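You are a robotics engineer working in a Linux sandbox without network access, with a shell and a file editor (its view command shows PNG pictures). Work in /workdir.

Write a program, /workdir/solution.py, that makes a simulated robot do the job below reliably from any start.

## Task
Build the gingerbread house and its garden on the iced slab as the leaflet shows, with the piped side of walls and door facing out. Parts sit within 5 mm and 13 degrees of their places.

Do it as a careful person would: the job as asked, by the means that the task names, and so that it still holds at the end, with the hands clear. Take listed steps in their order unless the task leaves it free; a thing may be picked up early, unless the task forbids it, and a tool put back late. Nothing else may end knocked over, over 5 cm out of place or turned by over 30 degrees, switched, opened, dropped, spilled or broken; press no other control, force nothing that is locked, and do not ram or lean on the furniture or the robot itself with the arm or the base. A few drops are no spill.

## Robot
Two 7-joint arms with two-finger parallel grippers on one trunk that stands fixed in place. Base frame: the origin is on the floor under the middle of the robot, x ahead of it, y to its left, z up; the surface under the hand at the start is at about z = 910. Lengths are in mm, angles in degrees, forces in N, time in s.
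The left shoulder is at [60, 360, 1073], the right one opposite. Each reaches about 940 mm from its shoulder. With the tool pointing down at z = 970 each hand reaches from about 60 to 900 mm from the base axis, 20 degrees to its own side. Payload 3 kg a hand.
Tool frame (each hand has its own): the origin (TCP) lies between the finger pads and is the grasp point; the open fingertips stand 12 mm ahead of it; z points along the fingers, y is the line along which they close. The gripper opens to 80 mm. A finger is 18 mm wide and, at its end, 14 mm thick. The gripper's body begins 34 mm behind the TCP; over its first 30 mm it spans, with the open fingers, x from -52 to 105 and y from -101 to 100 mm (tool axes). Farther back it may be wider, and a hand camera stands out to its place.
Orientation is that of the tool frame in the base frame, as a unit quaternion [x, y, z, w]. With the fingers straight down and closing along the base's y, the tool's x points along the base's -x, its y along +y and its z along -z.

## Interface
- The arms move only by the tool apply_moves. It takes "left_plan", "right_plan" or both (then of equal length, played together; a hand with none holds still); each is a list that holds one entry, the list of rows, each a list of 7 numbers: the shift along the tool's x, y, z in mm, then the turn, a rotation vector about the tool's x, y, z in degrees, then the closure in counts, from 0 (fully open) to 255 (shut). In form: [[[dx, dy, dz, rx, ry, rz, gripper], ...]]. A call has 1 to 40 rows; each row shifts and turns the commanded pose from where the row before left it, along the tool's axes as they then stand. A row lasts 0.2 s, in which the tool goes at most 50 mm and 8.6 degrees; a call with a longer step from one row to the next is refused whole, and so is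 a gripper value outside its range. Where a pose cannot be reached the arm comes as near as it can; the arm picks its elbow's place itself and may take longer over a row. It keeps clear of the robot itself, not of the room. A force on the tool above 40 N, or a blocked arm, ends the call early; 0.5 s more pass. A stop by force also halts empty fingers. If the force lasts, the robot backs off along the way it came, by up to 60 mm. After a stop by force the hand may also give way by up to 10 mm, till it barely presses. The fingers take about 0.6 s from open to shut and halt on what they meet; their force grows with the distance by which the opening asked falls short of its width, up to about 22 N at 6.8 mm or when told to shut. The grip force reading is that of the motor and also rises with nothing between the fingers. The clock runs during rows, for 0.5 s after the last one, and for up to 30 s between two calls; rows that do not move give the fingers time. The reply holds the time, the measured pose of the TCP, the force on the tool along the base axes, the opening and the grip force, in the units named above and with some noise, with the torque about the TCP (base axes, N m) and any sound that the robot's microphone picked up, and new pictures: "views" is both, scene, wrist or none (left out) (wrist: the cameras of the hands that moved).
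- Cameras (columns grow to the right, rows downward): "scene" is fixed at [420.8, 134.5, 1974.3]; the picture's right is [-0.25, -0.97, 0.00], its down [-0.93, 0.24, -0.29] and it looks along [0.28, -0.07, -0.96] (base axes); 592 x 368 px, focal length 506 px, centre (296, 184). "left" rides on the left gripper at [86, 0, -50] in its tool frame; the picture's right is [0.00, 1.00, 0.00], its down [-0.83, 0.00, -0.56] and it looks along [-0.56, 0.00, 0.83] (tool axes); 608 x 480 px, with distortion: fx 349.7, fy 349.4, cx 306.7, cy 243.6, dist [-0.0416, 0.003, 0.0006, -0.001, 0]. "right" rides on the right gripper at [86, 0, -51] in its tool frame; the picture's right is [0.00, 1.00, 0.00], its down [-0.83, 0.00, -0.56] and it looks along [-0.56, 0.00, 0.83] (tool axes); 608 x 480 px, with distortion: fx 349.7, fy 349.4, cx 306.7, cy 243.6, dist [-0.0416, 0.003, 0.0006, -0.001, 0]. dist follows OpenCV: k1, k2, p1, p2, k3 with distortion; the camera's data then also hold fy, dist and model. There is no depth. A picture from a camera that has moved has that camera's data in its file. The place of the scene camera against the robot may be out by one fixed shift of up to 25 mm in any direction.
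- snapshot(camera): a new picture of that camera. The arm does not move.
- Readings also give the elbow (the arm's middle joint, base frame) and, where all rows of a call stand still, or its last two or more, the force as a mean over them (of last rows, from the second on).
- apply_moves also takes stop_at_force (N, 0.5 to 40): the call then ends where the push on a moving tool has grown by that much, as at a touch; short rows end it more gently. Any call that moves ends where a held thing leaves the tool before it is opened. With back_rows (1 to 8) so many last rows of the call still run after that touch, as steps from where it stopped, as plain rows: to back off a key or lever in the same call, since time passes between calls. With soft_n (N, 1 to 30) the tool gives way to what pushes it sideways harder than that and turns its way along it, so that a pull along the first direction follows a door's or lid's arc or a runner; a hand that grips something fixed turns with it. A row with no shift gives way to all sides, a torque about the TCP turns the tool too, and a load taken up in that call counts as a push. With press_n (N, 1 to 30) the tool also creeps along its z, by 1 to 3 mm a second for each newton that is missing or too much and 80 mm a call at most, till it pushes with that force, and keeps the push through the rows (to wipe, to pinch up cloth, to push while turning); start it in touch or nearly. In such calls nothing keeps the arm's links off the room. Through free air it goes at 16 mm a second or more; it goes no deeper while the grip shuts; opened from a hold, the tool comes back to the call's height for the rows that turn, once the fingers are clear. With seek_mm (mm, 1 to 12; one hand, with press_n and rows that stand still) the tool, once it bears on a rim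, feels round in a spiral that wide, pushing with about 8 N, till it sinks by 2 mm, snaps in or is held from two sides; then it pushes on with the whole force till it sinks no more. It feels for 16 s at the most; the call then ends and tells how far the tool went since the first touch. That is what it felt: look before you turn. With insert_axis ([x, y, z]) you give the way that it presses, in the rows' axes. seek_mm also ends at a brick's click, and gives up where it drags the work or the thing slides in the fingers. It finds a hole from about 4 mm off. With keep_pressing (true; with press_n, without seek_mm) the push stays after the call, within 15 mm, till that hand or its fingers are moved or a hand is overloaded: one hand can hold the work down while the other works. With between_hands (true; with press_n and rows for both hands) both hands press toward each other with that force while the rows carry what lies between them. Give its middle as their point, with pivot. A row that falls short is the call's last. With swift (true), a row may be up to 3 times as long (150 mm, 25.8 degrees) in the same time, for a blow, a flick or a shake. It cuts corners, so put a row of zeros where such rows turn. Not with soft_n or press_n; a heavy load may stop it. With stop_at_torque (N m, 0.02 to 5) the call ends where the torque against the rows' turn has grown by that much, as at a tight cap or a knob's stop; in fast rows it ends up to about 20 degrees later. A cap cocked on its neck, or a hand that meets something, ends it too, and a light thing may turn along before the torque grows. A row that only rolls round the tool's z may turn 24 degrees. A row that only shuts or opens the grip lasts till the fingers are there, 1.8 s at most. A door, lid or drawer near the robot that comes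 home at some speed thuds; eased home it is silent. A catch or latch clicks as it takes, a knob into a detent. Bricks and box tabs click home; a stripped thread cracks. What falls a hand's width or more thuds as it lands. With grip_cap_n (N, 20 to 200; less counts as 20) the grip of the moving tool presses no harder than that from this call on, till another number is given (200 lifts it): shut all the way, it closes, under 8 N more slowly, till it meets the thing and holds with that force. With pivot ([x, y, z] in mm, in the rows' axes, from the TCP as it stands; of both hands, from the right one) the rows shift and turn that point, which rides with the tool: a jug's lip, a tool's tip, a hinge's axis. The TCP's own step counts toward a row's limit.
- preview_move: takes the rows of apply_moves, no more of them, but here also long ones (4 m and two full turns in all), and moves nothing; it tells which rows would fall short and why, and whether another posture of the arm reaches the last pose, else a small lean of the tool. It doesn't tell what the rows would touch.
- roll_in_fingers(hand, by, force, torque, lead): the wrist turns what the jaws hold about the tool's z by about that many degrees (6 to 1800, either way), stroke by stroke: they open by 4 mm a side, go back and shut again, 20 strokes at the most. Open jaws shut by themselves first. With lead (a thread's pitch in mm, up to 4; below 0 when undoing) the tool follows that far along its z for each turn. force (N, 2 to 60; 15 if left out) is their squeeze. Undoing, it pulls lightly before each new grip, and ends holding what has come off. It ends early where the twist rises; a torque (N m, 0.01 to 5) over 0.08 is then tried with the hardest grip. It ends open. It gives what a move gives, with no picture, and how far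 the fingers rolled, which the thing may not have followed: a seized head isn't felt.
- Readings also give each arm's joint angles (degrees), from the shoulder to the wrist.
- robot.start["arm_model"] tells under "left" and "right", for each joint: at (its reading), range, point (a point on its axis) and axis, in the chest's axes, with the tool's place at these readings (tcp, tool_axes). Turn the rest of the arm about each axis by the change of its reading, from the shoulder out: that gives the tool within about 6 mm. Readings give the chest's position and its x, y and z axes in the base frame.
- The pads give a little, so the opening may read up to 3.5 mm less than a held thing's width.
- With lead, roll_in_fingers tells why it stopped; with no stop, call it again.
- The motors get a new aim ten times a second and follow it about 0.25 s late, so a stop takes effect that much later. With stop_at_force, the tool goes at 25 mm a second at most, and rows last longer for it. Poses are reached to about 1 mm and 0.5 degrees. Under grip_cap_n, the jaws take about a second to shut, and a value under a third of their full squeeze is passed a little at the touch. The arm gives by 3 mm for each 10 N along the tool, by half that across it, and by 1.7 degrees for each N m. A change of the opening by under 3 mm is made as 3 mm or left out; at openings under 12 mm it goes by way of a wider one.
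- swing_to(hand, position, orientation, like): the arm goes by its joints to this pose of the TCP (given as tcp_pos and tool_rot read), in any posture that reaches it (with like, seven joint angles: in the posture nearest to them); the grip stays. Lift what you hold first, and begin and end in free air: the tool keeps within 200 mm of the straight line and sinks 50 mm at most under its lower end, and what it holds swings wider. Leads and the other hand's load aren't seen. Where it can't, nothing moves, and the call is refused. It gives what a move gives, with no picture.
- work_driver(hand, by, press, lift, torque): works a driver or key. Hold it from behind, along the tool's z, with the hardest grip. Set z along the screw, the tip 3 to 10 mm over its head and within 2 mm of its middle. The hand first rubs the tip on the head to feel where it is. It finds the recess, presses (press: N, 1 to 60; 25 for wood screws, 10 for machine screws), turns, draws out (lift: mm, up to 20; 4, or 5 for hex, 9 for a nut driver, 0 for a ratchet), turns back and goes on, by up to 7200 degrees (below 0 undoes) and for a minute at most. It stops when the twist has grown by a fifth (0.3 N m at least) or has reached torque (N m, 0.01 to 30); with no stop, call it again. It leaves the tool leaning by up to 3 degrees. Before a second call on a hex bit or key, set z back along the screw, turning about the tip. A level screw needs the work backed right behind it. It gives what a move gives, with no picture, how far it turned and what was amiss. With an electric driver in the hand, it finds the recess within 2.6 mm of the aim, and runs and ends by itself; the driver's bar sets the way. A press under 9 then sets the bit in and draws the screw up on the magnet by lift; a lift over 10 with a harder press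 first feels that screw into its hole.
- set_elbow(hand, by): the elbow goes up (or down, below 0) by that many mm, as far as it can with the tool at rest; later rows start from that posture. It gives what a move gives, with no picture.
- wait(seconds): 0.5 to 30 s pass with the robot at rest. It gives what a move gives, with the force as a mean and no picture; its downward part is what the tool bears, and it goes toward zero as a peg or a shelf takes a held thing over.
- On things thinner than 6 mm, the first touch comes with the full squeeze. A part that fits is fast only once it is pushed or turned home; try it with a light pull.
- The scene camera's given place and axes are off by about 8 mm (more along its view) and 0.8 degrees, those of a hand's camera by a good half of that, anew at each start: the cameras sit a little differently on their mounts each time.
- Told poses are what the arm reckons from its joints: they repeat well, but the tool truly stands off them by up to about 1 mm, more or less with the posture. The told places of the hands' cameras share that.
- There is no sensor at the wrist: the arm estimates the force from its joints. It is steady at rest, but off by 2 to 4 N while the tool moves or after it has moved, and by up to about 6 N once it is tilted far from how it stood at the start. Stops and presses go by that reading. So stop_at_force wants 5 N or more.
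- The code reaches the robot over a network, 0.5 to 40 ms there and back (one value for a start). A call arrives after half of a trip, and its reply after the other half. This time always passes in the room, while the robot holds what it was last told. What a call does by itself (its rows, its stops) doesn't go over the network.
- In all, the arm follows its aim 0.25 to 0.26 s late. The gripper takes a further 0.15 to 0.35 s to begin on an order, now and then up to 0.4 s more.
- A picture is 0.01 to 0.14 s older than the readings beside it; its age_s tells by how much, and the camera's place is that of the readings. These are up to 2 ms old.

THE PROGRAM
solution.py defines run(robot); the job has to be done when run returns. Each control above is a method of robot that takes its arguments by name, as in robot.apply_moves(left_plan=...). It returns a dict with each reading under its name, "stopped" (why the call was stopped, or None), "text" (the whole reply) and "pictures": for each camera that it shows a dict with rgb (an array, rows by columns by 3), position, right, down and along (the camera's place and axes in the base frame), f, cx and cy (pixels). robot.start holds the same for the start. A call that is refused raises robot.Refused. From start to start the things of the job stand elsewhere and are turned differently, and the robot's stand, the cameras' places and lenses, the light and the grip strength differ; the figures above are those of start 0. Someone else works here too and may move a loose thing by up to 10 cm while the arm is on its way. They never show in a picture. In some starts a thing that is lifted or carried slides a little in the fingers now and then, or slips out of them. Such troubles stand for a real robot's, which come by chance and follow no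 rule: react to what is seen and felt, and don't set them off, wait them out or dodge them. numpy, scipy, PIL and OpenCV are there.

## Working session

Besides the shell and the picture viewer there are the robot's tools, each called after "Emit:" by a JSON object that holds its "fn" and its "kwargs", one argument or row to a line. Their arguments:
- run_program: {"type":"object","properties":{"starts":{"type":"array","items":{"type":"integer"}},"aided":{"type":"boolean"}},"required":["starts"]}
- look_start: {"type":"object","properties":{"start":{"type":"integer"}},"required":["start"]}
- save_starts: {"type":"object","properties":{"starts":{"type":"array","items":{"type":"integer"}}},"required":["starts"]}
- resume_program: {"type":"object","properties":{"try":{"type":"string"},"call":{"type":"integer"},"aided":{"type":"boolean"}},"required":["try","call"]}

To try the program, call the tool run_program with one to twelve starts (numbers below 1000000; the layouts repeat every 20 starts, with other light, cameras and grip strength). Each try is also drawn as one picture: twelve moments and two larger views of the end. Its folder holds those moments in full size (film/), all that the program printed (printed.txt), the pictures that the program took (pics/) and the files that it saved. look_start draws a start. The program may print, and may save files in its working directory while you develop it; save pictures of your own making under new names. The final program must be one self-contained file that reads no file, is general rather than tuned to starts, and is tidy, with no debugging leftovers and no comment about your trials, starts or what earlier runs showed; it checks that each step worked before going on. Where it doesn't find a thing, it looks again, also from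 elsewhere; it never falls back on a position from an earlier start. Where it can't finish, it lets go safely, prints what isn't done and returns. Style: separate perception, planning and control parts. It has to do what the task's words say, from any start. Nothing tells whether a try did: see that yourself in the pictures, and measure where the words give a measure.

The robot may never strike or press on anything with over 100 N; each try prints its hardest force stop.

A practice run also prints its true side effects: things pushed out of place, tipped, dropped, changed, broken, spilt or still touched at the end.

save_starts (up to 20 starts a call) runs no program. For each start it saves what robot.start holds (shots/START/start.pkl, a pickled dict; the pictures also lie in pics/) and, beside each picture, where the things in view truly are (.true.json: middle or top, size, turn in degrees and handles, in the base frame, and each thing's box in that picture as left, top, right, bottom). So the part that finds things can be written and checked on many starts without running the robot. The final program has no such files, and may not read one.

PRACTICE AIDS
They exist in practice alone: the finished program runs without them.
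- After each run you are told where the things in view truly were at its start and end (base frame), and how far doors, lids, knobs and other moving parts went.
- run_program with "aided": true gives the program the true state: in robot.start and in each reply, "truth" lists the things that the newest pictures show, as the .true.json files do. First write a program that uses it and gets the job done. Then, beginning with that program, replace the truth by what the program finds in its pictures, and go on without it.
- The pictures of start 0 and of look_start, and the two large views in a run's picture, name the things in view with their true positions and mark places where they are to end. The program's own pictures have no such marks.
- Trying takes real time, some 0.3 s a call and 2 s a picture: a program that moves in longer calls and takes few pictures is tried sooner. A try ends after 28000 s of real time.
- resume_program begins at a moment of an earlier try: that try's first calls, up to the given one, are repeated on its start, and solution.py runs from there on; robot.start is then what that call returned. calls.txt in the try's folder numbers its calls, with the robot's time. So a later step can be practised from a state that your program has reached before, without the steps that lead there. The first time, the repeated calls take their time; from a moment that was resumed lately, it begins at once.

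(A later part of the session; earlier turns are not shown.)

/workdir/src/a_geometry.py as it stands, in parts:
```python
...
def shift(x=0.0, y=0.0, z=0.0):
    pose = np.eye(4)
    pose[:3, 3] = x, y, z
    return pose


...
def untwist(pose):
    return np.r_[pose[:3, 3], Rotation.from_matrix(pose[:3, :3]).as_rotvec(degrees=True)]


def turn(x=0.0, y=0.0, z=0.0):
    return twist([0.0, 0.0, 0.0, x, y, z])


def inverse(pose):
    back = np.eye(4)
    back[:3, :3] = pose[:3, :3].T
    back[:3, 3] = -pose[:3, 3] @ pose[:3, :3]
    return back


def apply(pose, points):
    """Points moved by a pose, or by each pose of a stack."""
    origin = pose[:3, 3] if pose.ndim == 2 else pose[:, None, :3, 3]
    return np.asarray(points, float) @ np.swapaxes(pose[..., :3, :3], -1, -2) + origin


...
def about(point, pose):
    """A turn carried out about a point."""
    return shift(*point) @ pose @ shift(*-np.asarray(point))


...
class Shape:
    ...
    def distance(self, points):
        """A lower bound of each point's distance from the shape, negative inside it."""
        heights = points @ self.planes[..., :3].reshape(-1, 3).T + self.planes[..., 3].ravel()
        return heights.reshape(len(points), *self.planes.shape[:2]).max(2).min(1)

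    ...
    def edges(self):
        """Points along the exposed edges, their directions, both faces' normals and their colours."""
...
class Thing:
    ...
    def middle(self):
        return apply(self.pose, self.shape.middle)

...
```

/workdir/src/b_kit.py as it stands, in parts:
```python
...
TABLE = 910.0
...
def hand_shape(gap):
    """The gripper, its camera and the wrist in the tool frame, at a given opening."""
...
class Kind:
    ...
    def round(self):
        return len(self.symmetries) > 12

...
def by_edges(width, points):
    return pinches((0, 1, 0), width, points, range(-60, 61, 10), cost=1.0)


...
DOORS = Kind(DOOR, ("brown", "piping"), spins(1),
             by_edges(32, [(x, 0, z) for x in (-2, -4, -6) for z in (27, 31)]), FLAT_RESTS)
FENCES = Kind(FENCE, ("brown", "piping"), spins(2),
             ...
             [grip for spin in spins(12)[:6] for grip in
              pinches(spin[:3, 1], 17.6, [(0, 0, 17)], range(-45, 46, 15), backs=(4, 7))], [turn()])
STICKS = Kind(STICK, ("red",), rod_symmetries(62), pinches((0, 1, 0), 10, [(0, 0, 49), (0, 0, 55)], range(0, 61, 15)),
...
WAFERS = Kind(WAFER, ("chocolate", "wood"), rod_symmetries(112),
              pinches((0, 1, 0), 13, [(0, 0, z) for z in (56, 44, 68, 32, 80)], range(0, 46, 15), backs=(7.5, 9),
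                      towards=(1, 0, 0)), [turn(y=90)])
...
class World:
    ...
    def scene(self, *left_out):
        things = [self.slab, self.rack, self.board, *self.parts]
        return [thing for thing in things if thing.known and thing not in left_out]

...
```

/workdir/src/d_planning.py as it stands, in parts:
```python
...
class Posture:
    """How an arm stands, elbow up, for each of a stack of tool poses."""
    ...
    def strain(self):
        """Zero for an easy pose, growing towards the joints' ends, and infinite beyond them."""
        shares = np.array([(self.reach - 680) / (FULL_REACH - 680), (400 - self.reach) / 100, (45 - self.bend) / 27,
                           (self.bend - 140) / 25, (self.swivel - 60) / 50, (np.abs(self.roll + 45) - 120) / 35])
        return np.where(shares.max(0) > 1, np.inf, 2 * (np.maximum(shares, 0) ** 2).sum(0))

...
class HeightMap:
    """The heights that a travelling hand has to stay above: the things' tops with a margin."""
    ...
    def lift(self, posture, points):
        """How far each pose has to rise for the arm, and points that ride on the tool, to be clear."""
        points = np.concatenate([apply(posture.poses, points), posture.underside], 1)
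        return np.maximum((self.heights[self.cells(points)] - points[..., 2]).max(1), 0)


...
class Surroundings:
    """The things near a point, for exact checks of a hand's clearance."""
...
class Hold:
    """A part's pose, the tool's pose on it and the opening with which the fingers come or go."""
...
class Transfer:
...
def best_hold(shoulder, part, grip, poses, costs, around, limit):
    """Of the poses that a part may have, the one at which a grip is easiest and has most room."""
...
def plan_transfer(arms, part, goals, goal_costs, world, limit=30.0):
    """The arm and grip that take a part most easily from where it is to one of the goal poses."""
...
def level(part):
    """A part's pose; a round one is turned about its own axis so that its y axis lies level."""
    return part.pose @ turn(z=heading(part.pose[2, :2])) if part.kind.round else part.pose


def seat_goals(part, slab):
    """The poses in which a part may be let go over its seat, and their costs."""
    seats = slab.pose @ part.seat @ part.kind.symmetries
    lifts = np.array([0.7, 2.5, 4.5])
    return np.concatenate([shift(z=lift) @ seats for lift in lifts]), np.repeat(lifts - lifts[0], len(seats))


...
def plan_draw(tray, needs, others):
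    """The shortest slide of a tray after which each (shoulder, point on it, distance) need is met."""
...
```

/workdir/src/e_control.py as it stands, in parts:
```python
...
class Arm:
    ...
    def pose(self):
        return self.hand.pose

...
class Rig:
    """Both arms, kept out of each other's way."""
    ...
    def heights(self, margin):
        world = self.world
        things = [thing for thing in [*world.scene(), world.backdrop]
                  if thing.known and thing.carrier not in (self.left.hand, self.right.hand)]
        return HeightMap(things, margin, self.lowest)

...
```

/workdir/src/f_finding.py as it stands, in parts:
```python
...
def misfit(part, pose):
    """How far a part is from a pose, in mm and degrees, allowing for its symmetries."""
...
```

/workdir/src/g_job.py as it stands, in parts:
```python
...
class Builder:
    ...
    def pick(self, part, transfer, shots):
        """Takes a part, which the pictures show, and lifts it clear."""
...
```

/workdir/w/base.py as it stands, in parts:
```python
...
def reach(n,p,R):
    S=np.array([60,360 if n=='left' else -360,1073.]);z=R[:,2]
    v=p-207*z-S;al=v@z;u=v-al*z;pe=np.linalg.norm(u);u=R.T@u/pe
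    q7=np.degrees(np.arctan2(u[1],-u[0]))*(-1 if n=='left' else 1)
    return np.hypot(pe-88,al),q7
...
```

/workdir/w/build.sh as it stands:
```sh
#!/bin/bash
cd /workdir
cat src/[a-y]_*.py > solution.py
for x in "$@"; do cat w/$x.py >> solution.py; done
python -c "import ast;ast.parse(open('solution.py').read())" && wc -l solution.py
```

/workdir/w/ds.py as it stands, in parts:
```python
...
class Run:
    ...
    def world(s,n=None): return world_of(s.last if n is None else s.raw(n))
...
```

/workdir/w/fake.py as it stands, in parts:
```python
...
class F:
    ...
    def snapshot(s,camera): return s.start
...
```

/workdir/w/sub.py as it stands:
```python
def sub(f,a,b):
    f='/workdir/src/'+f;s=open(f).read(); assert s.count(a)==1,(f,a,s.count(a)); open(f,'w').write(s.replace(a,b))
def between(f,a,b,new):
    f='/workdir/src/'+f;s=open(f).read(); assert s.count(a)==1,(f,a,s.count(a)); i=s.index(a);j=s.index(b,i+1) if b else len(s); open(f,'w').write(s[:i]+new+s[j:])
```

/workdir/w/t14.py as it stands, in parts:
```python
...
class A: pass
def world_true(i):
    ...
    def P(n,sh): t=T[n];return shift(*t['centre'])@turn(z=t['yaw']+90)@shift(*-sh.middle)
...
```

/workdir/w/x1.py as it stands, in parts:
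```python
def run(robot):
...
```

```bash
cd /workdir/w && pkill -f t14.py; cat > t15.py <<'EOF'
from t14 import *
import cProfile,pstats
w,arms=world_true(0)
for p in w.parts[:5]: p.carrier=w.slab;p.local=p.seat
p=w.parts[5]
cProfile.run('tr=plan_transfer(arms,p,*seat_goals(p,w.slab),w)','/tmp/p.prof')
print(tr.grip.cost,tr.pick.cost,tr.put.cost,tr.pick.gap,tr.put.gap,tr.grip.pose)
pstats.Stats('/tmp/p.prof').sort_stats('cumtime').print_stats(10)
EOF
timeout 300 python t15.py | cut -c1-150
```

```text
2.526530612244898 1.7775356006258507 4.639675043574072 50 50 [[ 0.94 -0.    0.34 -6.  ]
 [-0.   -1.    0.    0.  ]
 [ 0.34 -0.   -0.94 27.  ]
 [ 0.    0.    0.    1.  ]]
Tue Dec 29 06:49:53 2026    /tmp/p.prof

         1107856 function calls (1107790 primitive calls) in 6.564 seconds

   Ordered by: cumulative time
   List reduced from 170 to 10 due to restriction <10>

   ncalls  tottime  percall  cumtime  percall filename:lineno(function)
        1    0.000    0.000    6.565    6.565 {built-in method builtins.exec}
        1    0.000    0.000    6.565    6.565 <string>:1(<module>)
        1    0.002    0.002    6.564    6.564 S:1031(plan_transfer)
       96    0.035    0.000    5.649    0.059 S:1003(best_hold)
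     1576    2.132    0.001    5.364    0.003 S:968(room)
    75060    2.752    0.000    2.752    0.000 {method 'reduce' of 'numpy.ufunc' objects}
     1576    0.003    0.000    1.707    0.001 {method 'all' of 'numpy.ndarray' objects}
     6578    0.319    0.000    1.115    0.000 S:131(distance)
     1506    0.221    0.000    0.729    0.000 S:795(__init__)
```

```bash
cd /workdir/w && python - <<'EOF'
from sub import *
between('d_planning.py','class Surroundings:','@dataclass\nclass Hold','''class Surroundings:
    """The things near a point, for exact checks of a hand's clearance."""

    def __init__(self, things, point, backdrop):
        near = [thing for thing in things if np.linalg.norm(thing.middle - point) < thing.shape.radius + 170]
        self.trays = [(inverse(thing.pose), thing.shape) for thing in near if not isinstance(thing, Part)]
        self.edges, self.points = (
            np.vstack([np.zeros((0, 3))] + [apply(thing.pose, thing.shape.cloud if of_parts else thing.shape.edges[0])
                                            for thing in near if isinstance(thing, Part) == of_parts])
            for of_parts in (False, True))
        self.backdrop, self.heights = backdrop, HeightMap(things, 10, TABLE + 20)

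    def room(self, pose, gap):
        """The hand's distance from the surroundings, up to 8 mm; that from table and trays counts double."""
        corners = apply(pose, hand_shape(gap).corners)
        low = corners[corners[:, 2] < TABLE + 32]
        room = 2 * min([corners[:, 2].min() - TABLE]
                       + [shape.distance(apply(back, low)).min() for back, shape in self.trays if len(low)])
        if room > 1:
            room = min(room, hand_room(pose, gap, self.points))
        return min(room, 2 * hand_room(pose, gap, self.edges)) if room > 1 else room

    def hindrance(self, shoulder, tools):
        """For each tool pose, the cost of the arm's strain and of its nearness to the scene and the leaflet."""
        posture = Posture(shoulder, tools)
        corners = apply(inverse(self.backdrop.pose) @ tools, hand_shape(40).corners)
        depths = -self.backdrop.shape.distance(corners.reshape(-1, 3)).reshape(len(tools), -1).min(1)
        costs = np.maximum(posture.strain, Posture(shoulder, shift(z=20) @ tools).strain) + np.maximum(depths, 0) / 10
        return np.where(self.heights.lift(posture, np.zeros((0, 3))) > 0, np.inf, costs)


def hand_room(pose, gap, points):
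    """The hand's distance from points, counted up to 8 mm."""
    local = pose[:3, :3].T @ (points - pose[:3, 3]).T
    x, y, z = np.abs(local[0]), np.abs(local[1]), local[2]
    near = ((z < -26) & (((x < 31) & (y < 110)) | ((y < 27) & (x < 115)))) | ((z < 20) & (x < 19) & (y < gap / 2 + 34))
    return hand_shape(gap).distance(local.T[near]).min(initial=8.0) if near.any() else 8.0


''')
between('d_planning.py','def best_hold(','def level(part)','''def best_hold(part, grip, poses, costs, around, limit):
    """Of the poses that a part may have, the one at which a grip is easiest and has most room."""
    best, own_points = Hold(limit), apply(inverse(grip.pose), part.shape.cloud)
    gaps = {min(80, round(grip.width + 2 * play)): (9 - play) / 6 for play in (9, 6, 3.5)}
    own_room = {gap: 2 * hand_room(np.eye(4), gap, own_points) for gap in gaps}
    for k in np.argsort(costs):
        tool = poses[k] @ grip.pose
        for gap, tightness in gaps.items():
            spare = best.cost - costs[k] - tightness
            if not spare > 0:
                break
            room, needed = own_room[gap], max(6 / (spare + 1), 1)
            for step in (0, 15, 35, 60):
                for way in (tool @ shift(z=-step), shift(z=step) @ tool)[:1 + bool(step)]:
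                    room = min(room, around.room(way, gap)) if room > needed else room
            if room > needed:
                best = Hold(costs[k] + tightness + max(6 / room - 1, 0), poses[k], tool, gap)
    return best


def plan_transfer(arms, part, goals, goal_costs, world, limit=20.0):
    """The arm and grip that take a part most easily from where it is to one of the goal poses."""
    things, starts = world.scene(part), level(part) @ part.kind.symmetries
    here = Surroundings(things, part.middle, world.backdrop)
    there = Surroundings(things, goals[:, :3, 3].mean(0), world.backdrop)
    options = []
    for arm, grip in itertools.product(arms, part.kind.grips):
        picks = here.hindrance(arm.shoulder, starts @ grip.pose)
        if np.isfinite(picks.min()):
            puts = there.hindrance(arm.shoulder, goals @ grip.pose) + goal_costs
            options.append((grip.cost + picks.min() + puts.min(), arm, grip, picks, puts))
    best = None
    for bound, arm, grip, picks, puts in sorted(options, key=lambda option: option[0]):
        if bound >= limit:
            break
        pick = best_hold(part, grip, starts, picks, here, limit - grip.cost - puts.min())
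        if pick.tool is not None:
            put = best_hold(part, grip, goals, puts, there, limit - grip.cost - pick.cost)
            if put.tool is not None:
                best = Transfer(arm, grip, pick, put)
                limit = best.cost - 0.3
    return best


''')
EOF
cat > t15.py <<'EOF'
from t14 import *
w,arms=world_true(int(sys.argv[1]))
for p in w.parts:
    t=time.time();tr=plan_transfer(arms,p,*seat_goals(p,w.slab),w)
    L=inverse(w.slab.pose)@tr.put.tool
    print(f'{p.name:17}{time.time()-t:5.1f}s',tr.arm.side,np.array([tr.grip.cost,tr.pick.cost,tr.put.cost]),tr.pick.gap,tr.put.gap,'tcp',tr.grip.pose[:3,3],'y',L[:3,1],'z',L[:3,2],'lift',(tr.put.part-w.slab.pose@p.seat)[2,3].round(1))
    p.carrier=w.slab;p.local=p.seat
EOF
timeout 500 python t15.py 0
```

```text
plain gable        0.5s left [0.73 0.5  0.68] 19 25 tcp [ 0.  0. 72.] y [-1.  0.  0.] z [-0.   -0.5  -0.87] lift 0.7
star gable         0.1s left [0. 0. 0.] 25 25 tcp [ 0.  0. 72.] y [ 1. -0.  0.] z [ 0.  0. -1.] lift 0.7
left side wall     0.1s left [0. 0. 0.] 25 25 tcp [ 0.  0. 43.] y [ 0. -1.  0.] z [ 0.  0. -1.] lift 0.7
right side wall    0.1s left [0. 0. 0.] 25 25 tcp [ 0.  0. 43.] y [0. 1. 0.] z [ 0.  0. -1.] lift 0.7
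chimney            0.1s right [0. 0. 0.] 40 40 tcp [ 0.  0. 92.] y [-0.  1.  0.] z [ 0.  0. -1.] lift 0.7
door               1.4s left [2.53 1.33 4.64] 50 50 tcp [-6.  0. 27.] y [ 0. -1.  0.] z [ 0.34  0.   -0.94] lift 0.7
right roof panel   0.6s right [1.58 0.15 0.15] 36 36 tcp [-0.   -1.81 23.76] y [-1.  0.  0.] z [-0.    0.38 -0.92] lift 0.7
left roof panel    0.5s right [2.13 2.89 2.21] 36 36 tcp [-3.5   0.   23.06] y [-0.   -0.79  0.61] z [ 0.5  -0.53 -0.69] lift 0.7
wafer roll         2.5s right [2.1  0.05 6.89] 31 31 tcp [-9.  0. 44.] y [-0.  1.  0.] z [ 0. -0. -1.] lift 4.5
green tree         0.1s left [0.18 0.   0.  ] 25 25 tcp [ 0.  0. 54.] y [ 1. -0.  0.] z [-0.   -0.26 -0.97] lift 0.7
white tree         0.2s left [0.   0.   1.07] 25 25 tcp [ 0. 16. 54.] y [0. 1. 0.] z [ 0.  0. -1.] lift 0.7
red gumdrop        1.2s right [1.88 0.   5.86] 39 39 tcp [ 1.56  0.   17.86] y [-0.26 -0.97  0.  ] z [ 0.17 -0.04 -0.98] lift 4.5
green gumdrop      1.7s right [1.88 0.   5.87] 39 39 tcp [ 1.56  0.   17.86] y [-0.87  0.5   0.  ] z [ 0.09  0.15 -0.98] lift 4.5
yellow gumdrop     1.0s left [1.8  0.   4.13] 39 39 tcp [ 0.  0. 18.] y [-0.71  0.71  0.  ] z [ 0.  0. -1.] lift 4.5
right fence        0.2s left [0.18 0.   0.  ] 25 25 tcp [ 0.  0. 27.] y [ 1. -0.  0.] z [ 0.    0.26 -0.97] lift 0.7
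left fence         0.2s left [1. 0. 0.] 78 78 tcp [ 0.  0. 24.] y [-0.  1.  0.] z [ 0.  0. -1.] lift 0.7
left stick         0.2s right [0.   0.   0.05] 28 28 tcp [ 0.  0. 49.] y [-0.87 -0.5   0.  ] z [ 0.  0. -1.] lift 0.7
right stick        0.1s right [0. 0. 0.] 28 28 tcp [ 0.  0. 49.] y [-0.87  0.5   0.  ] z [ 0.  0. -1.] lift 0.7
```

```bash
cd /workdir/w && cat > dbg.py <<'EOF'


# ---- debugging aids
import pickle as _pk, time as _time, traceback as _tb
np.set_printoptions(precision=2, suppress=True, linewidth=200)
_N = dict(call=0, shot=0, truth={}, part=None)
_F = open('log.txt', 'w')
def _log(*a): _F.write(' '.join([f"[{_N['call']} {_time.process_time():.0f}s]", *map(str, a)]) + '\n'); _F.flush()
_print = print
def print(*a): _log('PRINT', *a); _print(f"[{_N['call']}]", *a)
class _Spy:
    def __init__(s, r): s.r = r; s.start = r.start; s.Refused = r.Refused; s.last = r.start
    def __getattr__(s, n):
        def f(**k):
            _N['call'] += 1
            rep = getattr(s.r, n)(**k)
            if rep.get('truth'): _N['truth'] = rep['truth']
            if n != 'snapshot':
                s.last = rep
                t = [l[:150] for l in rep.get('text', '').split('\n') if l and not l.startswith(('left_', 'right_', 'chest', 't:', 'left joints allow', 'right joints allow', 'stops so far', 'truth'))]
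                if t: _log('   TEXT', t)
            return rep
        return f
_rig_init = Rig.__init__
def _ri(s, robot, world): _rig_init(s, _Spy(robot), world); _N['rig'] = s
Rig.__init__ = _ri
_shot = Rig.shot
def _sh(s, arm, picture=None):
    picture = picture or s.robot.snapshot(camera=arm.side)["pictures"][arm.side]
    shot = _shot(s, arm, picture); _N['shot'] += 1; shot.n = _N['shot']
    w = s.world
    _pk.dump(dict(jpg=cv2.imencode('.jpg', np.asarray(picture['rgb']), [cv2.IMWRITE_JPEG_QUALITY, 97, cv2.IMWRITE_JPEG_SAMPLING_FACTOR, cv2.IMWRITE_JPEG_SAMPLING_FACTOR_444])[1],
        picture={k: v for k, v in picture.items() if k != 'rgb'}, side=arm.side, call=_N['call'], truth=_N['truth'],
        hands=[(a.gap, a.pose) for a in s.arms], mounts=[(a.camera.mount.value, a.camera.gains) for a in s.arms],
        world={t.name: (t.pose, t.carrier.name if t.carrier else None) for t in w.scene() + [w.backdrop] if t.known}), open(f's{shot.n:03d}.pkl', 'wb'))
    return shot
Rig.shot = _sh
_fit = fit
def fit(unknowns, shots, scene, *a, **k):
    r = _fit(unknowns, shots, scene, *a, **k)
    if not _N.get('quiet'): _log('  fit', [getattr(s, 'n', 0) for s in shots], *[f'{u.thing.name} ' + '+'.join(f'{sum(m.matched for m in u.matches if m.shot is s)}/{sum(m.expected for m in u.matches if m.shot is s)}' for s in shots) + f' d{u.offset.value}' for u in unknowns])
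    else: _N['quiet'].append(f'{unknowns[0].matched}/{unknowns[0].expected}')
    return r
def _true(part):
    T = _N['truth']; T = T.get('things', []) if isinstance(T, dict) else T
    T = [t for t in T if 'centre' in t and part.name.split()[-1] in t['name']]
    if not T or not part.known: return ''
    t = min(T, key=lambda t: np.linalg.norm(t['centre'] - part.middle))
    return f"belief-truth {part.middle - t['centre']} size {t.get('size')}"
def _wrap(cls, name, after=None, before=None):
    f = getattr(cls, name)
    def g(s, *a, **k):
        if before: before(s, *a, **k)
        r = f(s, *a, **k)
        if after: after(s, r, *a, **k)
        return r
    setattr(cls, name, g)
def _q(s, r, part, shots, guesses):
    q = _N.pop('quiet'); _log('  recognise', [x.n for x in shots], part.name, r, *q[1:], part.middle, 'z', part.pose[:3, 2], _true(part))
_wrap(Finder, 'recognise', _q, lambda s, *a: _N.__setitem__('quiet', ['']))
def _off(part): return untwist(inverse(_N['rig'].world.slab.pose @ _N['b'].goal) @ part.pose)
_wrap(Finder, 'measure', lambda s, r, part, h, w: _log('  measured', _off(part), 'in hand', untwist(part.local @ _N['b'].transfer.grip.pose), _true(part)))
_wrap(Finder, 'in_place', lambda s, r, part, shots: _log('  IN PLACE', part.name, r, np.array(misfit(part, s.world.slab.pose @ part.seat)), apply(part.local, part.shape.middle) - apply(part.seat, part.shape.middle), _true(part)))
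_wrap(Arm, 'feel_way', lambda s, r, *a, **k: _log('  feel', s.side, f'short {r:.1f}', s.force))
_wrap(Arm, 'press', lambda s, r, *a, **k: _log('  press', s.side, s.force, s.pose[:3, 3]))
_wrap(Arm, 'set_opening', lambda s, r, gap: gap != 80 and _log('  opening', s.side, gap, s.gap))
_wrap(Builder, 'persist', None, lambda s, what, *a: (_N.__setitem__('b', s), _log('=====', what)))
_wrap(Builder, 'plan', lambda s, t, part, goals: _log('  plan', part.name, *((t.arm.side, np.array([t.grip.cost, t.pick.cost, t.put.cost]), t.pick.gap, t.put.gap, t.grip.pose[:3, 3], t.put.tool[:3, 2]) if t else ('NONE',))))
_wrap(Builder, 'draw_near', lambda s, r, tray, *a: _log('  drawn', tray.name, s.drawn[tray]))
_run = run
def run(robot):
    try: _run(robot)
    except Exception: _log(_tb.format_exc()); _print(_tb.format_exc()[-600:])
    _log('END', _N['rig'].robot.last.get('t'))
EOF
(timeout 550 python t14.py 0 1 2 3 4 5 6 7 8 9 > /tmp/a.txt 2>&1 &) ; timeout 550 python t14.py 10 11 12 13 14 15 16 17 18 19 > /tmp/b.txt 2>&1; sleep 20; cat /tmp/a.txt /tmp/b.txt; ./build.sh dbg
```

```text
0 park r9.4 [-8.  8.] r16 [0. 0.] r20 l1.6 l0.0 l0.0 l0.0 r0.0 l8.6 r1.9 r7.3 r8.8 l0.2 l1.1 r7.7 r7.8 l5.9 l0.2 l1.0 r0.1 r0.0 20s
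1 park r8.6 ! [-80.  16.] r21 [0. 0.] r22 l1.1 l0.0 l0.0 l0.0 r0.0 r7.6 r1.9 r2.2 r7.3 l0.0 l1.1 r8.0 r8.1 r5.8 l0.2 l1.0 r0.1 r0.0 24s
2 park r8.9 ! [-96.  24.] r28 [-24.   0.] r27 l2.7 l0.0 l0.0 l0.0 r0.0 l8.1 r2.2 r2.2 r7.2 l1.8 l1.1 r7.9 r8.1 r5.8 l0.2 l1.0 r0.1 r0.0 18s
3 park NONE [-56.   8.] r18 [0. 0.] r18 l1.7 l0.0 l0.0 l0.0 r0.0 r7.7 r2.0 r4.0 NONE l0.0 l1.1 r7.8 r8.0 r5.8 l0.2 l1.0 r0.1 r0.0 14s
4 park r9.1 [-64.  16.] r15 [0. 0.] r46 l1.1 l0.0 l0.0 l0.0 r0.0 l9.1 r1.9 NONE r7.3 l0.0 l1.1 r7.8 r7.8 r5.8 l0.2 l1.0 r0.1 r0.0 19s
5 park r8.1 [-8.  0.] r30 [0. 0.] r30 l1.4 l0.0 l0.0 l0.0 r0.0 l9.1 r1.9 r7.9 r7.4 l2.9 l1.1 r7.7 r7.8 r5.8 l0.2 l1.0 r0.1 r0.0 21s
6 park r14.3 ! [-80.  16.] r26 [-32.   0.] r34 l2.0 l0.0 l0.0 l0.0 r0.0 l9.1 r2.2 NONE r7.3 l0.9 l1.1 r7.7 r7.8 r5.8 l0.2 l1.0 r0.1 r0.0 18s
7 park NONE [-16.   0.] r35 [0. 0.] r52 l1.0 l0.0 l0.0 l0.0 r0.0 l9.2 r1.9 NONE r7.2 l0.6 l1.1 r7.7 r7.8 r5.8 l0.2 l1.0 r0.1 r0.0 18s
8 park r9.5 ! [-32.   0.] r28 [0. 0.] r27 l1.1 l0.0 l0.0 l0.0 r0.0 l9.0 r1.9 l9.8 r7.5 l0.3 l1.1 r7.7 r7.8 r5.8 l0.2 l1.0 r0.1 r0.0 21s
9 park r8.7 [-24.   8.] r26 [0. 0.] r41 l0.9 l0.0 l0.0 l0.0 r0.0 l9.3 r1.9 l8.9 r7.2 l0.0 l1.1 r7.7 r7.9 r5.8 l0.2 l1.0 r0.1 r0.0 15s
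10 park r9.1 [-128.    0.] r19 [0. 0.] r24 l1.9 l0.0 l0.0 l0.0 r0.0 l8.8 r2.2 r6.1 r7.3 l1.2 l1.1 r7.8 r7.9 r5.8 l0.2 l1.0 r0.1 r0.0 18s
11 park l8.3 ! [0. 0.] r32 [0. 0.] r64 l0.5 l0.0 l0.0 l0.0 r0.2 NONE r1.9 l2.8 l7.2 l0.5 l1.1 r7.7 l7.8 l5.8 l0.2 l1.0 l0.1 r0.0 28s
12 park r14.8 [-104.   24.] r20 [-8.  0.] r49 l1.8 l0.0 l0.0 l0.0 r0.0 l9.0 r2.2 r6.0 r7.2 l0.7 l1.1 r7.8 r8.0 r5.8 l0.2 l1.0 r0.1 r0.0 18s
13 park r15.2 [-48.   8.] r11 [0. 0.] r12 l1.5 l0.0 l0.0 l0.0 r0.2 l9.2 r2.6 NONE r14.3 l0.5 l1.1 r7.7 r7.7 r5.8 l0.2 l1.0 r0.1 r0.0 15s
14 park r8.7 [-56.  16.] r21 [0. 0.] r33 l1.1 l0.0 l0.0 l0.0 r0.0 l9.3 r1.9 l9.3 r7.2 l0.0 l1.1 r7.7 r7.8 r5.8 l0.2 l1.0 r0.1 r0.0 18s
15 park r9.1 ! [-136.   16.] r17 [0. 0.] r17 l1.9 l0.0 l0.0 l0.0 r0.0 r8.3 r2.2 r3.8 r7.2 l1.1 l1.1 r7.8 r8.0 r5.8 l0.2 l1.0 r0.1 r0.0 19s
16 park NONE [-96.   8.] r22 [-24.   0.] r22 l2.3 l0.0 l0.0 l0.0 r0.2 l9.0 r1.9 NONE r12.8 l1.2 l1.1 r7.7 r7.7 r5.8 l0.2 l1.0 r0.1 r0.0 18s
17 park r8.3 [-32.   0.] r24 [0. 0.] r50 l0.9 l0.0 l0.0 l0.0 r0.0 l12.2 r1.9 r6.6 r7.2 l0.0 l1.1 r7.7 r7.8 r5.8 l0.2 l1.0 r0.1 r0.0 19s
18 park l8.5 [-16.   0.] r26 [0. 0.] r27 l0.6 l0.0 l0.0 l0.0 r0.2 NONE r1.9 l3.5 l7.2 l0.0 l1.1 r7.7 l7.8 l5.8 l0.2 l1.0 l0.1 r0.0 22s
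19 park r8.4 [-48.   8.] r16 [0. 0.] r17 l1.8 l0.0 l0.0 l0.0 r0.0 r7.6 r2.2 r2.2 r7.2 l1.2 l1.1 r8.0 r8.1 r5.8 l0.2 l1.0 r0.1 r0.0 15s
1834 solution.py
```

```bash
cd /workdir/w && cat > t16.py <<'EOF'
from t14 import *
def setup(i,n):
    w,arms=world_true(i)
    for tray,pt,reach in((w.slab,(42,0,0),765),(w.rack,(0,0,0),780)):
        oth=[x for x in w.scene(tray) if x.carrier is not tray];tray.pose=shift(*plan_draw(tray,[(arms[0].shoulder,pt,reach)],oth))@tray.pose
    for p in w.parts[:n]: p.carrier=w.slab;p.local=p.seat
    return w,arms,w.parts[n]
def why(w,arm,p,goals,gc,n=8):
    things,starts=w.scene(p),level(p)@p.kind.symmetries
    here=Surroundings(things,p.middle,w.backdrop);there=Surroundings(things,goals[:,:3,3].mean(0),w.backdrop);R=[]
    for g in p.kind.grips:
        a=here.hindrance(arm.shoulder,starts@g.pose);b=there.hindrance(arm.shoulder,goals@g.pose)+gc
        A=best_hold(p,g,starts,np.minimum(a,30),here,50);B=best_hold(p,g,goals,np.minimum(b,30),there,50)
        R.append((g.cost+A.cost+B.cost,g.pose[:3,3],g.pose[:3,1],g.pose[:3,2],np.array([g.cost,a.min(),A.cost,b.min(),B.cost]),*[np.array([P.reach[0],P.bend[0],P.swivel[0],P.roll[0]]).round() for H in (A,B) if H.tool is not None for P in [Posture(arm.shoulder,H.tool)]]))
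    print(p.name,p.middle,w.slab.pose[:3,3],arm.side)
    for r in sorted(R,key=lambda r:r[0])[:n]: print(round(r[0],1),*r[1:])
if __name__=='__main__':
    for i,n,a in((11,5,0),(4,7,1),(7,7,1)):
        w,arms,p=setup(i,n);why(w,arms[a],p,*seat_goals(p,w.slab),7)
EOF
python t16.py
```

```text
door [646.67 392.64 946.5 ] [714.5 137.  928. ] left
37.9 [-6.  0. 27.] [-0. -1. -0.] [ 0.34  0.   -0.94] [ 2.53   inf 30.    1.25  5.33] [ 431.   17.    5. -189.] [ 490.   24.   17. -144.]
40.1 [-6.  0. 31.] [-0. -1. -0.] [ 0.34  0.   -0.94] [ 2.83   inf 30.    1.19  7.25] [ 431.   17.    5. -188.] [ 491.   24.   17. -145.]
51.0 [-2.  0. 27.] [0. 1. 0.] [ 0.  0. -1.] [ 1.  0.  0.  0. 50.] [505.  47.   0.  -4.]
51.1 [-2.  0. 27.] [0. 1. 0.] [-0.17  0.   -0.98] [ 1.08  0.    0.    0.   50.  ] [543.  61.   1.  -4.]
51.3 [-2.  0. 31.] [0. 1. 0.] [ 0.  0. -1.] [ 1.3  0.   0.   0.  50. ] [505.  47.   0.  -4.]
51.4 [-2.  0. 31.] [0. 1. 0.] [-0.17  0.   -0.98] [ 1.38  0.    0.    0.   50.  ] [544.  62.   1.  -4.]
51.5 [-2.  0. 27.] [0. 1. 0.] [ 0.17  0.   -0.98] [ 1.08  0.44  0.44  0.17 50.  ] [468.  32.   1.  -5.]
left roof panel [ 775. -180.  944.] [710.49  35.74 928.  ] right
31.4 [ 0.  0. 24.] [0. 1. 0.] [ 0.  0. -1.] [ 1.4  0.   0.   inf 30. ] [655.  64.   0.  14.] [793. 109.  29.  37.]
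31.4 [ 0.  0. 24.] [-0. -1. -0.] [ 0.  0. -1.] [ 1.4  0.   0.   inf 30. ] [655.  64.   0.  14.] [ 793.  109.   29. -143.]
31.4 [ 0.  0. 24.] [-0.5   0.87  0.  ] [ 0.  0. -1.] [ 1.4  0.   0.   inf 30. ] [655.  64.   0. -16.] [793. 109.  29.   7.]
31.4 [ 0.  0. 24.] [ 0.5  -0.87 -0.  ] [ 0.  0. -1.] [ 1.4  0.   0.   inf 30. ] [655.  64.   0. -16.] [ 793.  109.   29. -173.]
31.4 [ 0.  0. 24.] [-0.87  0.5   0.  ] [ 0.  0. -1.] [ 1.4  0.   0.   inf 30. ] [655.  64.   0. -46.] [793. 109.  29. -23.]
31.4 [ 0.  0. 24.] [ 0.87 -0.5  -0.  ] [ 0.  0. -1.] [ 1.4  0.   0.   inf 30. ] [655.  64.   0. -46.] [ 793.  109.   29. -203.]
31.4 [ 0.  0. 24.] [-1.  0.  0.] [ 0.  0. -1.] [ 1.4  0.   0.   inf 30. ] [655.  64.   0. -76.] [793. 109.  29. -53.]
left roof panel [ 775. -180.  944.] [711.49  39.26 928.  ] right
31.4 [ 0.  0. 24.] [0. 1. 0.] [ 0.  0. -1.] [ 1.4  0.   0.   inf 30. ] [655.  64.   0.  14.] [801. 110.  28.  39.]
31.4 [ 0.  0. 24.] [-0. -1. -0.] [ 0.  0. -1.] [ 1.4  0.   0.   inf 30. ] [655.  64.   0.  14.] [ 801.  110.   28. -141.]
31.4 [ 0.  0. 24.] [-0.5   0.87  0.  ] [ 0.  0. -1.] [ 1.4  0.   0.   inf 30. ] [655.  64.   0. -16.] [801. 110.  28.   9.]
31.4 [ 0.  0. 24.] [ 0.5  -0.87 -0.  ] [ 0.  0. -1.] [ 1.4  0.   0.   inf 30. ] [655.  64.   0. -16.] [ 801.  110.   28. -171.]
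31.4 [ 0.  0. 24.] [-0.87  0.5   0.  ] [ 0.  0. -1.] [ 1.4  0.   0.   inf 30. ] [655.  64.   0. -46.] [801. 110.  28. -21.]
31.4 [ 0.  0. 24.] [ 0.87 -0.5  -0.  ] [ 0.  0. -1.] [ 1.4  0.   0.   inf 30. ] [655.  64.   0. -46.] [ 801.  110.   28. -201.]
31.4 [ 0.  0. 24.] [-1.  0.  0.] [ 0.  0. -1.] [ 1.4  0.   0.   inf 30. ] [655.  64.   0. -76.] [801. 110.  28. -51.]
```

```bash
cd /workdir/w && python - <<'EOF'
from sub import *
between('d_planning.py','def best_hold(','def level(part)','''def best_hold(part, grip, poses, costs, around, limit, lying=None):
    """Of the poses in which a part may be held, the one at which a grip is easiest and has most room.

    Till the fingers shut, the part may be lying otherwise.
    """
    best = Hold(limit)
    for k in np.argsort(costs):
        if not costs[k] < best.cost:
            break
        tool, own_points = poses[k] @ grip.pose, apply(poses[k] if lying is None else lying, part.shape.cloud)
        for play in (9, 6, 3.5):
            gap, cost = min(80, round(grip.width + 2 * play)), costs[k] + (9 - play) / 6
            needed = max(6 / (max(best.cost - cost, 0) + 1), 1)
            room = 2 * hand_room(tool, gap, own_points) if cost < best.cost else 0
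            for step in (0, 15, 35, 60):
                for way in (tool @ shift(z=-step), shift(z=step) @ tool)[:1 + bool(step)]:
                    room = min(room, around.room(way, gap)) if room > needed else room
            if room > needed:
                best = Hold(cost + max(6 / room - 1, 0), poses[k], tool, gap)
    return best


def start_poses(part):
    """The poses in which a part may be taken, and their costs. A lying rod swings into line as the fingers shut."""
    poses = level(part) @ part.kind.symmetries
    swings = (0, -12, 12, -24, 24) if part.kind is WAFERS else (0,)
    return (np.concatenate([about(part.middle, turn(z=swing)) @ poses for swing in swings]),
            np.repeat(np.abs(swings) / 4, len(poses)))


def plan_transfer(arms, part, goals, goal_costs, world, limit=24.0):
    """The arm and grip that take a part most easily from where it is to one of the goal poses."""
    things, (starts, start_costs) = world.scene(part), start_poses(part)
    here = Surroundings(things, part.middle, world.backdrop)
    there = Surroundings(things, goals[:, :3, 3].mean(0), world.backdrop)
    options = []
    for arm, grip in itertools.product(arms, part.kind.grips):
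        picks = here.hindrance(arm.shoulder, starts @ grip.pose) + start_costs
        picks += max(0, -part.middle[1] * np.sign(arm.shoulder[1])) / 100
        if np.isfinite(picks.min()):
            puts = there.hindrance(arm.shoulder, goals @ grip.pose) + goal_costs
            options.append((grip.cost + picks.min() + puts.min(), arm, grip, picks, puts))
    best = None
    for bound, arm, grip, picks, puts in sorted(options, key=lambda option: option[0]):
        if bound >= limit:
            break
        pick = best_hold(part, grip, starts, picks, here, limit - grip.cost - puts.min(), part.pose)
        if pick.tool is not None:
            put = best_hold(part, grip, goals, puts, there, limit - grip.cost - pick.cost)
            if put.tool is not None:
                best = Transfer(arm, grip, pick, put)
                limit = best.cost - 0.3
    return best


''')
sub('d_planning.py','(45 - self.bend) / 27','(40 - self.bend) / 32')
sub('b_kit.py','range(-45, 46, 15), backs=(4, 7))','(0, -15, 15, -28, 28, -38, 38, -48, 48), backs=(4, 7, 9.5))')
sub('b_kit.py','range(-60, 61, 10), cost=1.0','(-15, 15, *range(-60, 61, 10)), cost=1.0')
sub('b_kit.py','for x in (-2, -4, -6) for z','for x in (-2, -4, -6, -7.5) for z')
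EOF
(timeout 550 python t14.py 3 4 6 7 0 > /tmp/a.txt 2>&1 &) ; timeout 550 python t14.py 11 13 16 18 17 > /tmp/b.txt 2>&1; sleep 10; cat /tmp/a.txt /tmp/b.txt; python t15.py 0 | sed -n 6,9p; ./build.sh dbg
```

```text
3 park NONE [-56.   8.] r18 [0. 0.] r18 l1.7 l0.0 l0.0 l0.0 r0.0 l4.2 r2.2 r3.5 NONE l0.0 l1.1 r7.7 r7.7 r5.8 l0.2 l1.0 r0.1 r0.0 21s
4 park r8.9 [-64.  16.] r15 [0. 0.] r46 l1.1 l0.0 l0.0 l0.0 r0.0 l4.4 r1.9 r4.3 r7.2 l0.0 l1.1 r7.7 r7.7 r5.8 l0.2 l1.0 r0.1 r0.0 19s
6 park r13.5 ! [-80.  16.] r26 [-32.   0.] r34 l2.0 l0.0 l0.0 l0.0 r0.0 l4.3 r2.2 r5.1 r7.3 l0.9 l1.1 r7.7 r7.7 r5.8 l0.2 l1.0 r0.1 r0.0 20s
7 park r16.4 [-16.   0.] r35 [0. 0.] r52 l1.0 l0.0 l0.0 l0.0 r0.0 l4.4 r1.9 r5.1 r7.2 l0.6 l1.1 r7.7 r7.7 r5.8 l0.2 l1.0 r0.1 r0.0 23s
0 park r9.3 [-8.  8.] r16 [0. 0.] r20 l1.6 l0.0 l0.0 l0.0 r0.0 l4.2 r1.9 r4.7 r8.8 l0.2 l1.1 r7.7 r7.7 r5.8 l0.2 l1.0 r0.1 r0.0 25s
11 park l8.3 ! [0. 0.] r32 [0. 0.] r64 l0.5 l0.0 l0.0 l0.0 r0.2 l5.4 r1.9 l3.7 l9.2 l0.5 l1.1 r7.7 r7.7 r5.8 l0.2 l1.0 r0.1 r0.0 31s
13 park r14.5 [-48.   8.] r11 [0. 0.] r12 l1.5 l0.0 l0.0 l0.0 r0.2 l4.3 r2.6 l8.3 r14.3 l0.5 l1.1 r7.7 r7.7 r5.8 l0.2 l1.0 r0.1 r0.0 17s
16 park NONE [-96.   8.] r22 [-24.   0.] r22 l2.3 l0.0 l0.0 l0.0 r0.2 l4.3 r1.9 l8.6 r12.3 l1.2 l1.1 r7.7 r7.7 r5.8 l0.2 l1.0 r0.1 r0.0 23s
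18 park r8.8 [-16.   0.] r26 [0. 0.] r27 l0.6 l0.0 l0.0 l0.0 r0.2 l5.0 r1.9 l4.3 l9.7 l0.0 l1.1 r7.7 r7.7 r5.8 l0.2 l1.0 r0.1 r0.0 29s
17 park r8.2 [-32.   0.] r24 [0. 0.] r50 l0.9 l0.0 l0.0 l0.0 r0.0 l5.1 r1.9 r4.3 r7.2 l0.0 l1.1 r7.7 r7.7 r5.8 l0.2 l1.0 r0.1 r0.0 17s
door               1.5s left [2.98 0.24 1.  ] 50 50 tcp [-7.5  0.  27. ] y [ 0. -1.  0.] z [ 0.26 -0.   -0.97] lift 0.7
right roof panel   0.9s right [1.58 0.15 0.15] 36 36 tcp [-0.   -1.81 23.76] y [-1.  0.  0.] z [-0.    0.38 -0.92] lift 0.7
left roof panel    0.7s right [3.08 1.44 0.23] 36 36 tcp [-5.85  0.   24.49] y [-0.   -0.79  0.61] z [ 0.62 -0.48 -0.62] lift 0.7
wafer roll         5.4s right [2.1  0.03 6.89] 31 31 tcp [-9.  0. 44.] y [-0.  1.  0.] z [ 0. -0. -1.] lift 4.5
1845 solution.py
```

Emit:
{"fn": "run_program", "kwargs": {
  "starts": [0],
  "aided": true
}}

```text
start 0: the program ran to its end; ended at 2002 s after 1208 calls; force stops 0; side effects: none; picture: runs/009_start0/film.png
truly, at the start (base frame, mm): iced cake slab middle [682.0, 40.0, 919.0], turned -88.0 degrees; plain gable wall middle [778.0, 454.0, 968.0], turned -74.0 degrees; star gable wall middle [735.0, 442.0, 968.0], turned -74.0 degrees; gingerbread side wall middle [692.0, 429.0, 950.0], turned -74.0 degrees; gingerbread roof panel middle [750.0, -192.0, 944.0], turned -98.0 degrees; gingerbread fence middle [605.0, 404.0, 941.0], turned -74.0 degrees; peppermint stick middle [644.0, -172.0, 953.0], turned -98.0 degrees; gingerbread side wall middle [649.0, 417.0, 950.0], turned -74.0 degrees; gingerbread roof panel middle [738.0, -276.0, 944.0], turned -98.0 degrees; gingerbread fence middle [562.0, 391.0, 941.0], turned -74.0 degrees; peppermint stick middle [637.0, -222.0, 953.0],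 turned -98.0 degrees; wafer roll middle [592.0, -271.0, 928.0], turned 177.0 degrees; chocolate door middle [672.0, 283.0, 947.0], turned -74.0 degrees; gingerbread chimney middle [619.0, -350.0, 977.0], turned -98.0 degrees; green tree biscuit middle [816.0, 325.0, 956.0], turned -74.0 degrees; white tree biscuit middle [744.0, 304.0, 961.0], turned -74.0 degrees
truly, at the end (base frame, mm): iced cake slab middle [679.0, 40.0, 919.0], turned -88.0 degrees; plain gable wall middle [776.0, 45.0, 965.0], turned -88.0 degrees; star gable wall middle [672.0, 39.0, 965.0], turned -88.0 degrees; gingerbread side wall middle [723.0, 88.0, 948.0], turned -178.0 degrees; gingerbread roof panel middle [750.0, -192.0, 944.0], turned -98.0 degrees; gingerbread fence middle [572.0, 111.0, 939.0], turned -88.0 degrees; peppermint stick middle [574.0, 63.0, 951.0], turned 51.0 degrees; gingerbread side wall middle [725.0, -5.0, 948.0], turned 2.0 degrees; gingerbread roof panel middle [738.0, -276.0, 944.0], turned -98.0 degrees; gingerbread fence middle [578.0, -38.0, 939.0], turned -88.0 degrees; peppermint stick middle [576.0, 11.0, 951.0], turned -25.0 degrees; wafer roll middle [592.0, -271.0, 929.0], turned 177.0 degrees; chocolate door middle [740.0, 80.0, 950.0], turned -172.0 degrees; gingerbread chimney middle [493.0, -129.0, 921.0], turned -137.0 degrees; green tree biscuit middle [817.0, 324.0, 956.0], turned -74.0 degrees; white tree biscuit middle [745.0, 304.0, 961.0], turned -74.0 degrees
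en tree: the right camera cannot get a view.
[702] Setback while setting in the green tree: the right camera cannot get a view.
[703] Setback while setting in the green tree: the right camera cannot get a view.
[703] Not done: setting in the green tree.
[704] Setback while setting in the white tree: the right camera cannot get a view.
[705] Setback while setting in the white tree: the right camera cannot get a view.
[706] Setback while setting in the white tree: the right camera cannot get a view.
[707] Setback while setting in the white tree: the right camera cannot get a view.
[708] Setback while setting in the white tree: the right camera cannot get a view.
[709] Setback while setting in the white tree: the right camera cannot get a view.
[709] Not done: setting in the white tree.
[723] Setback while setting in the red gumdrop: the fingers met something on their way to it.
[737] Setback while setting in the red gumdrop: the fingers met something on their way to it.
[751] Setback while setting in the red gumdrop: the fingers met something on their way to it.
[766] Setback while setting in the red gumdrop: the fingers met something on their way to it.
[781] Setback while setting in the red gumdrop: the fingers met something on their way to it.
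[796] Setback while setting in the red gumdrop: the fingers met something on their way to it.
[796] Not done: setting in the red gumdrop.
[813] Setback while setting in the green gumdrop: the fingers met something on their way to it.
[830] Setback while setting in the green gumdrop: the fingers met something on their way to it.
[849] Setback while setting in the green gumdrop: the fingers met something on their way to it.
[868] Setback while setting in the green gumdrop: the fingers met something on their way to it.
[887] Setback while setting in the green gumdrop: the fingers met something on their way to it.
[906] Setback while setting in the green gumdrop: the fingers met something on their way to it.
[906] Not done: setting in the green gumdrop.
[926] Setback while setting in the yellow gumdrop: the fingers met something on their way to it.
[946] Setback while setting in the yellow gumdrop: the fingers met something on their way to it.
[965] Setback while setting in the yellow gumdrop: the fingers met something on their way to it.
[975] Setback while setting in the yellow gumdrop: the right arm did not arrive: it fell short.
[1029] Setback while setting in the yellow gumdrop: the slab is no longer where it was.
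```

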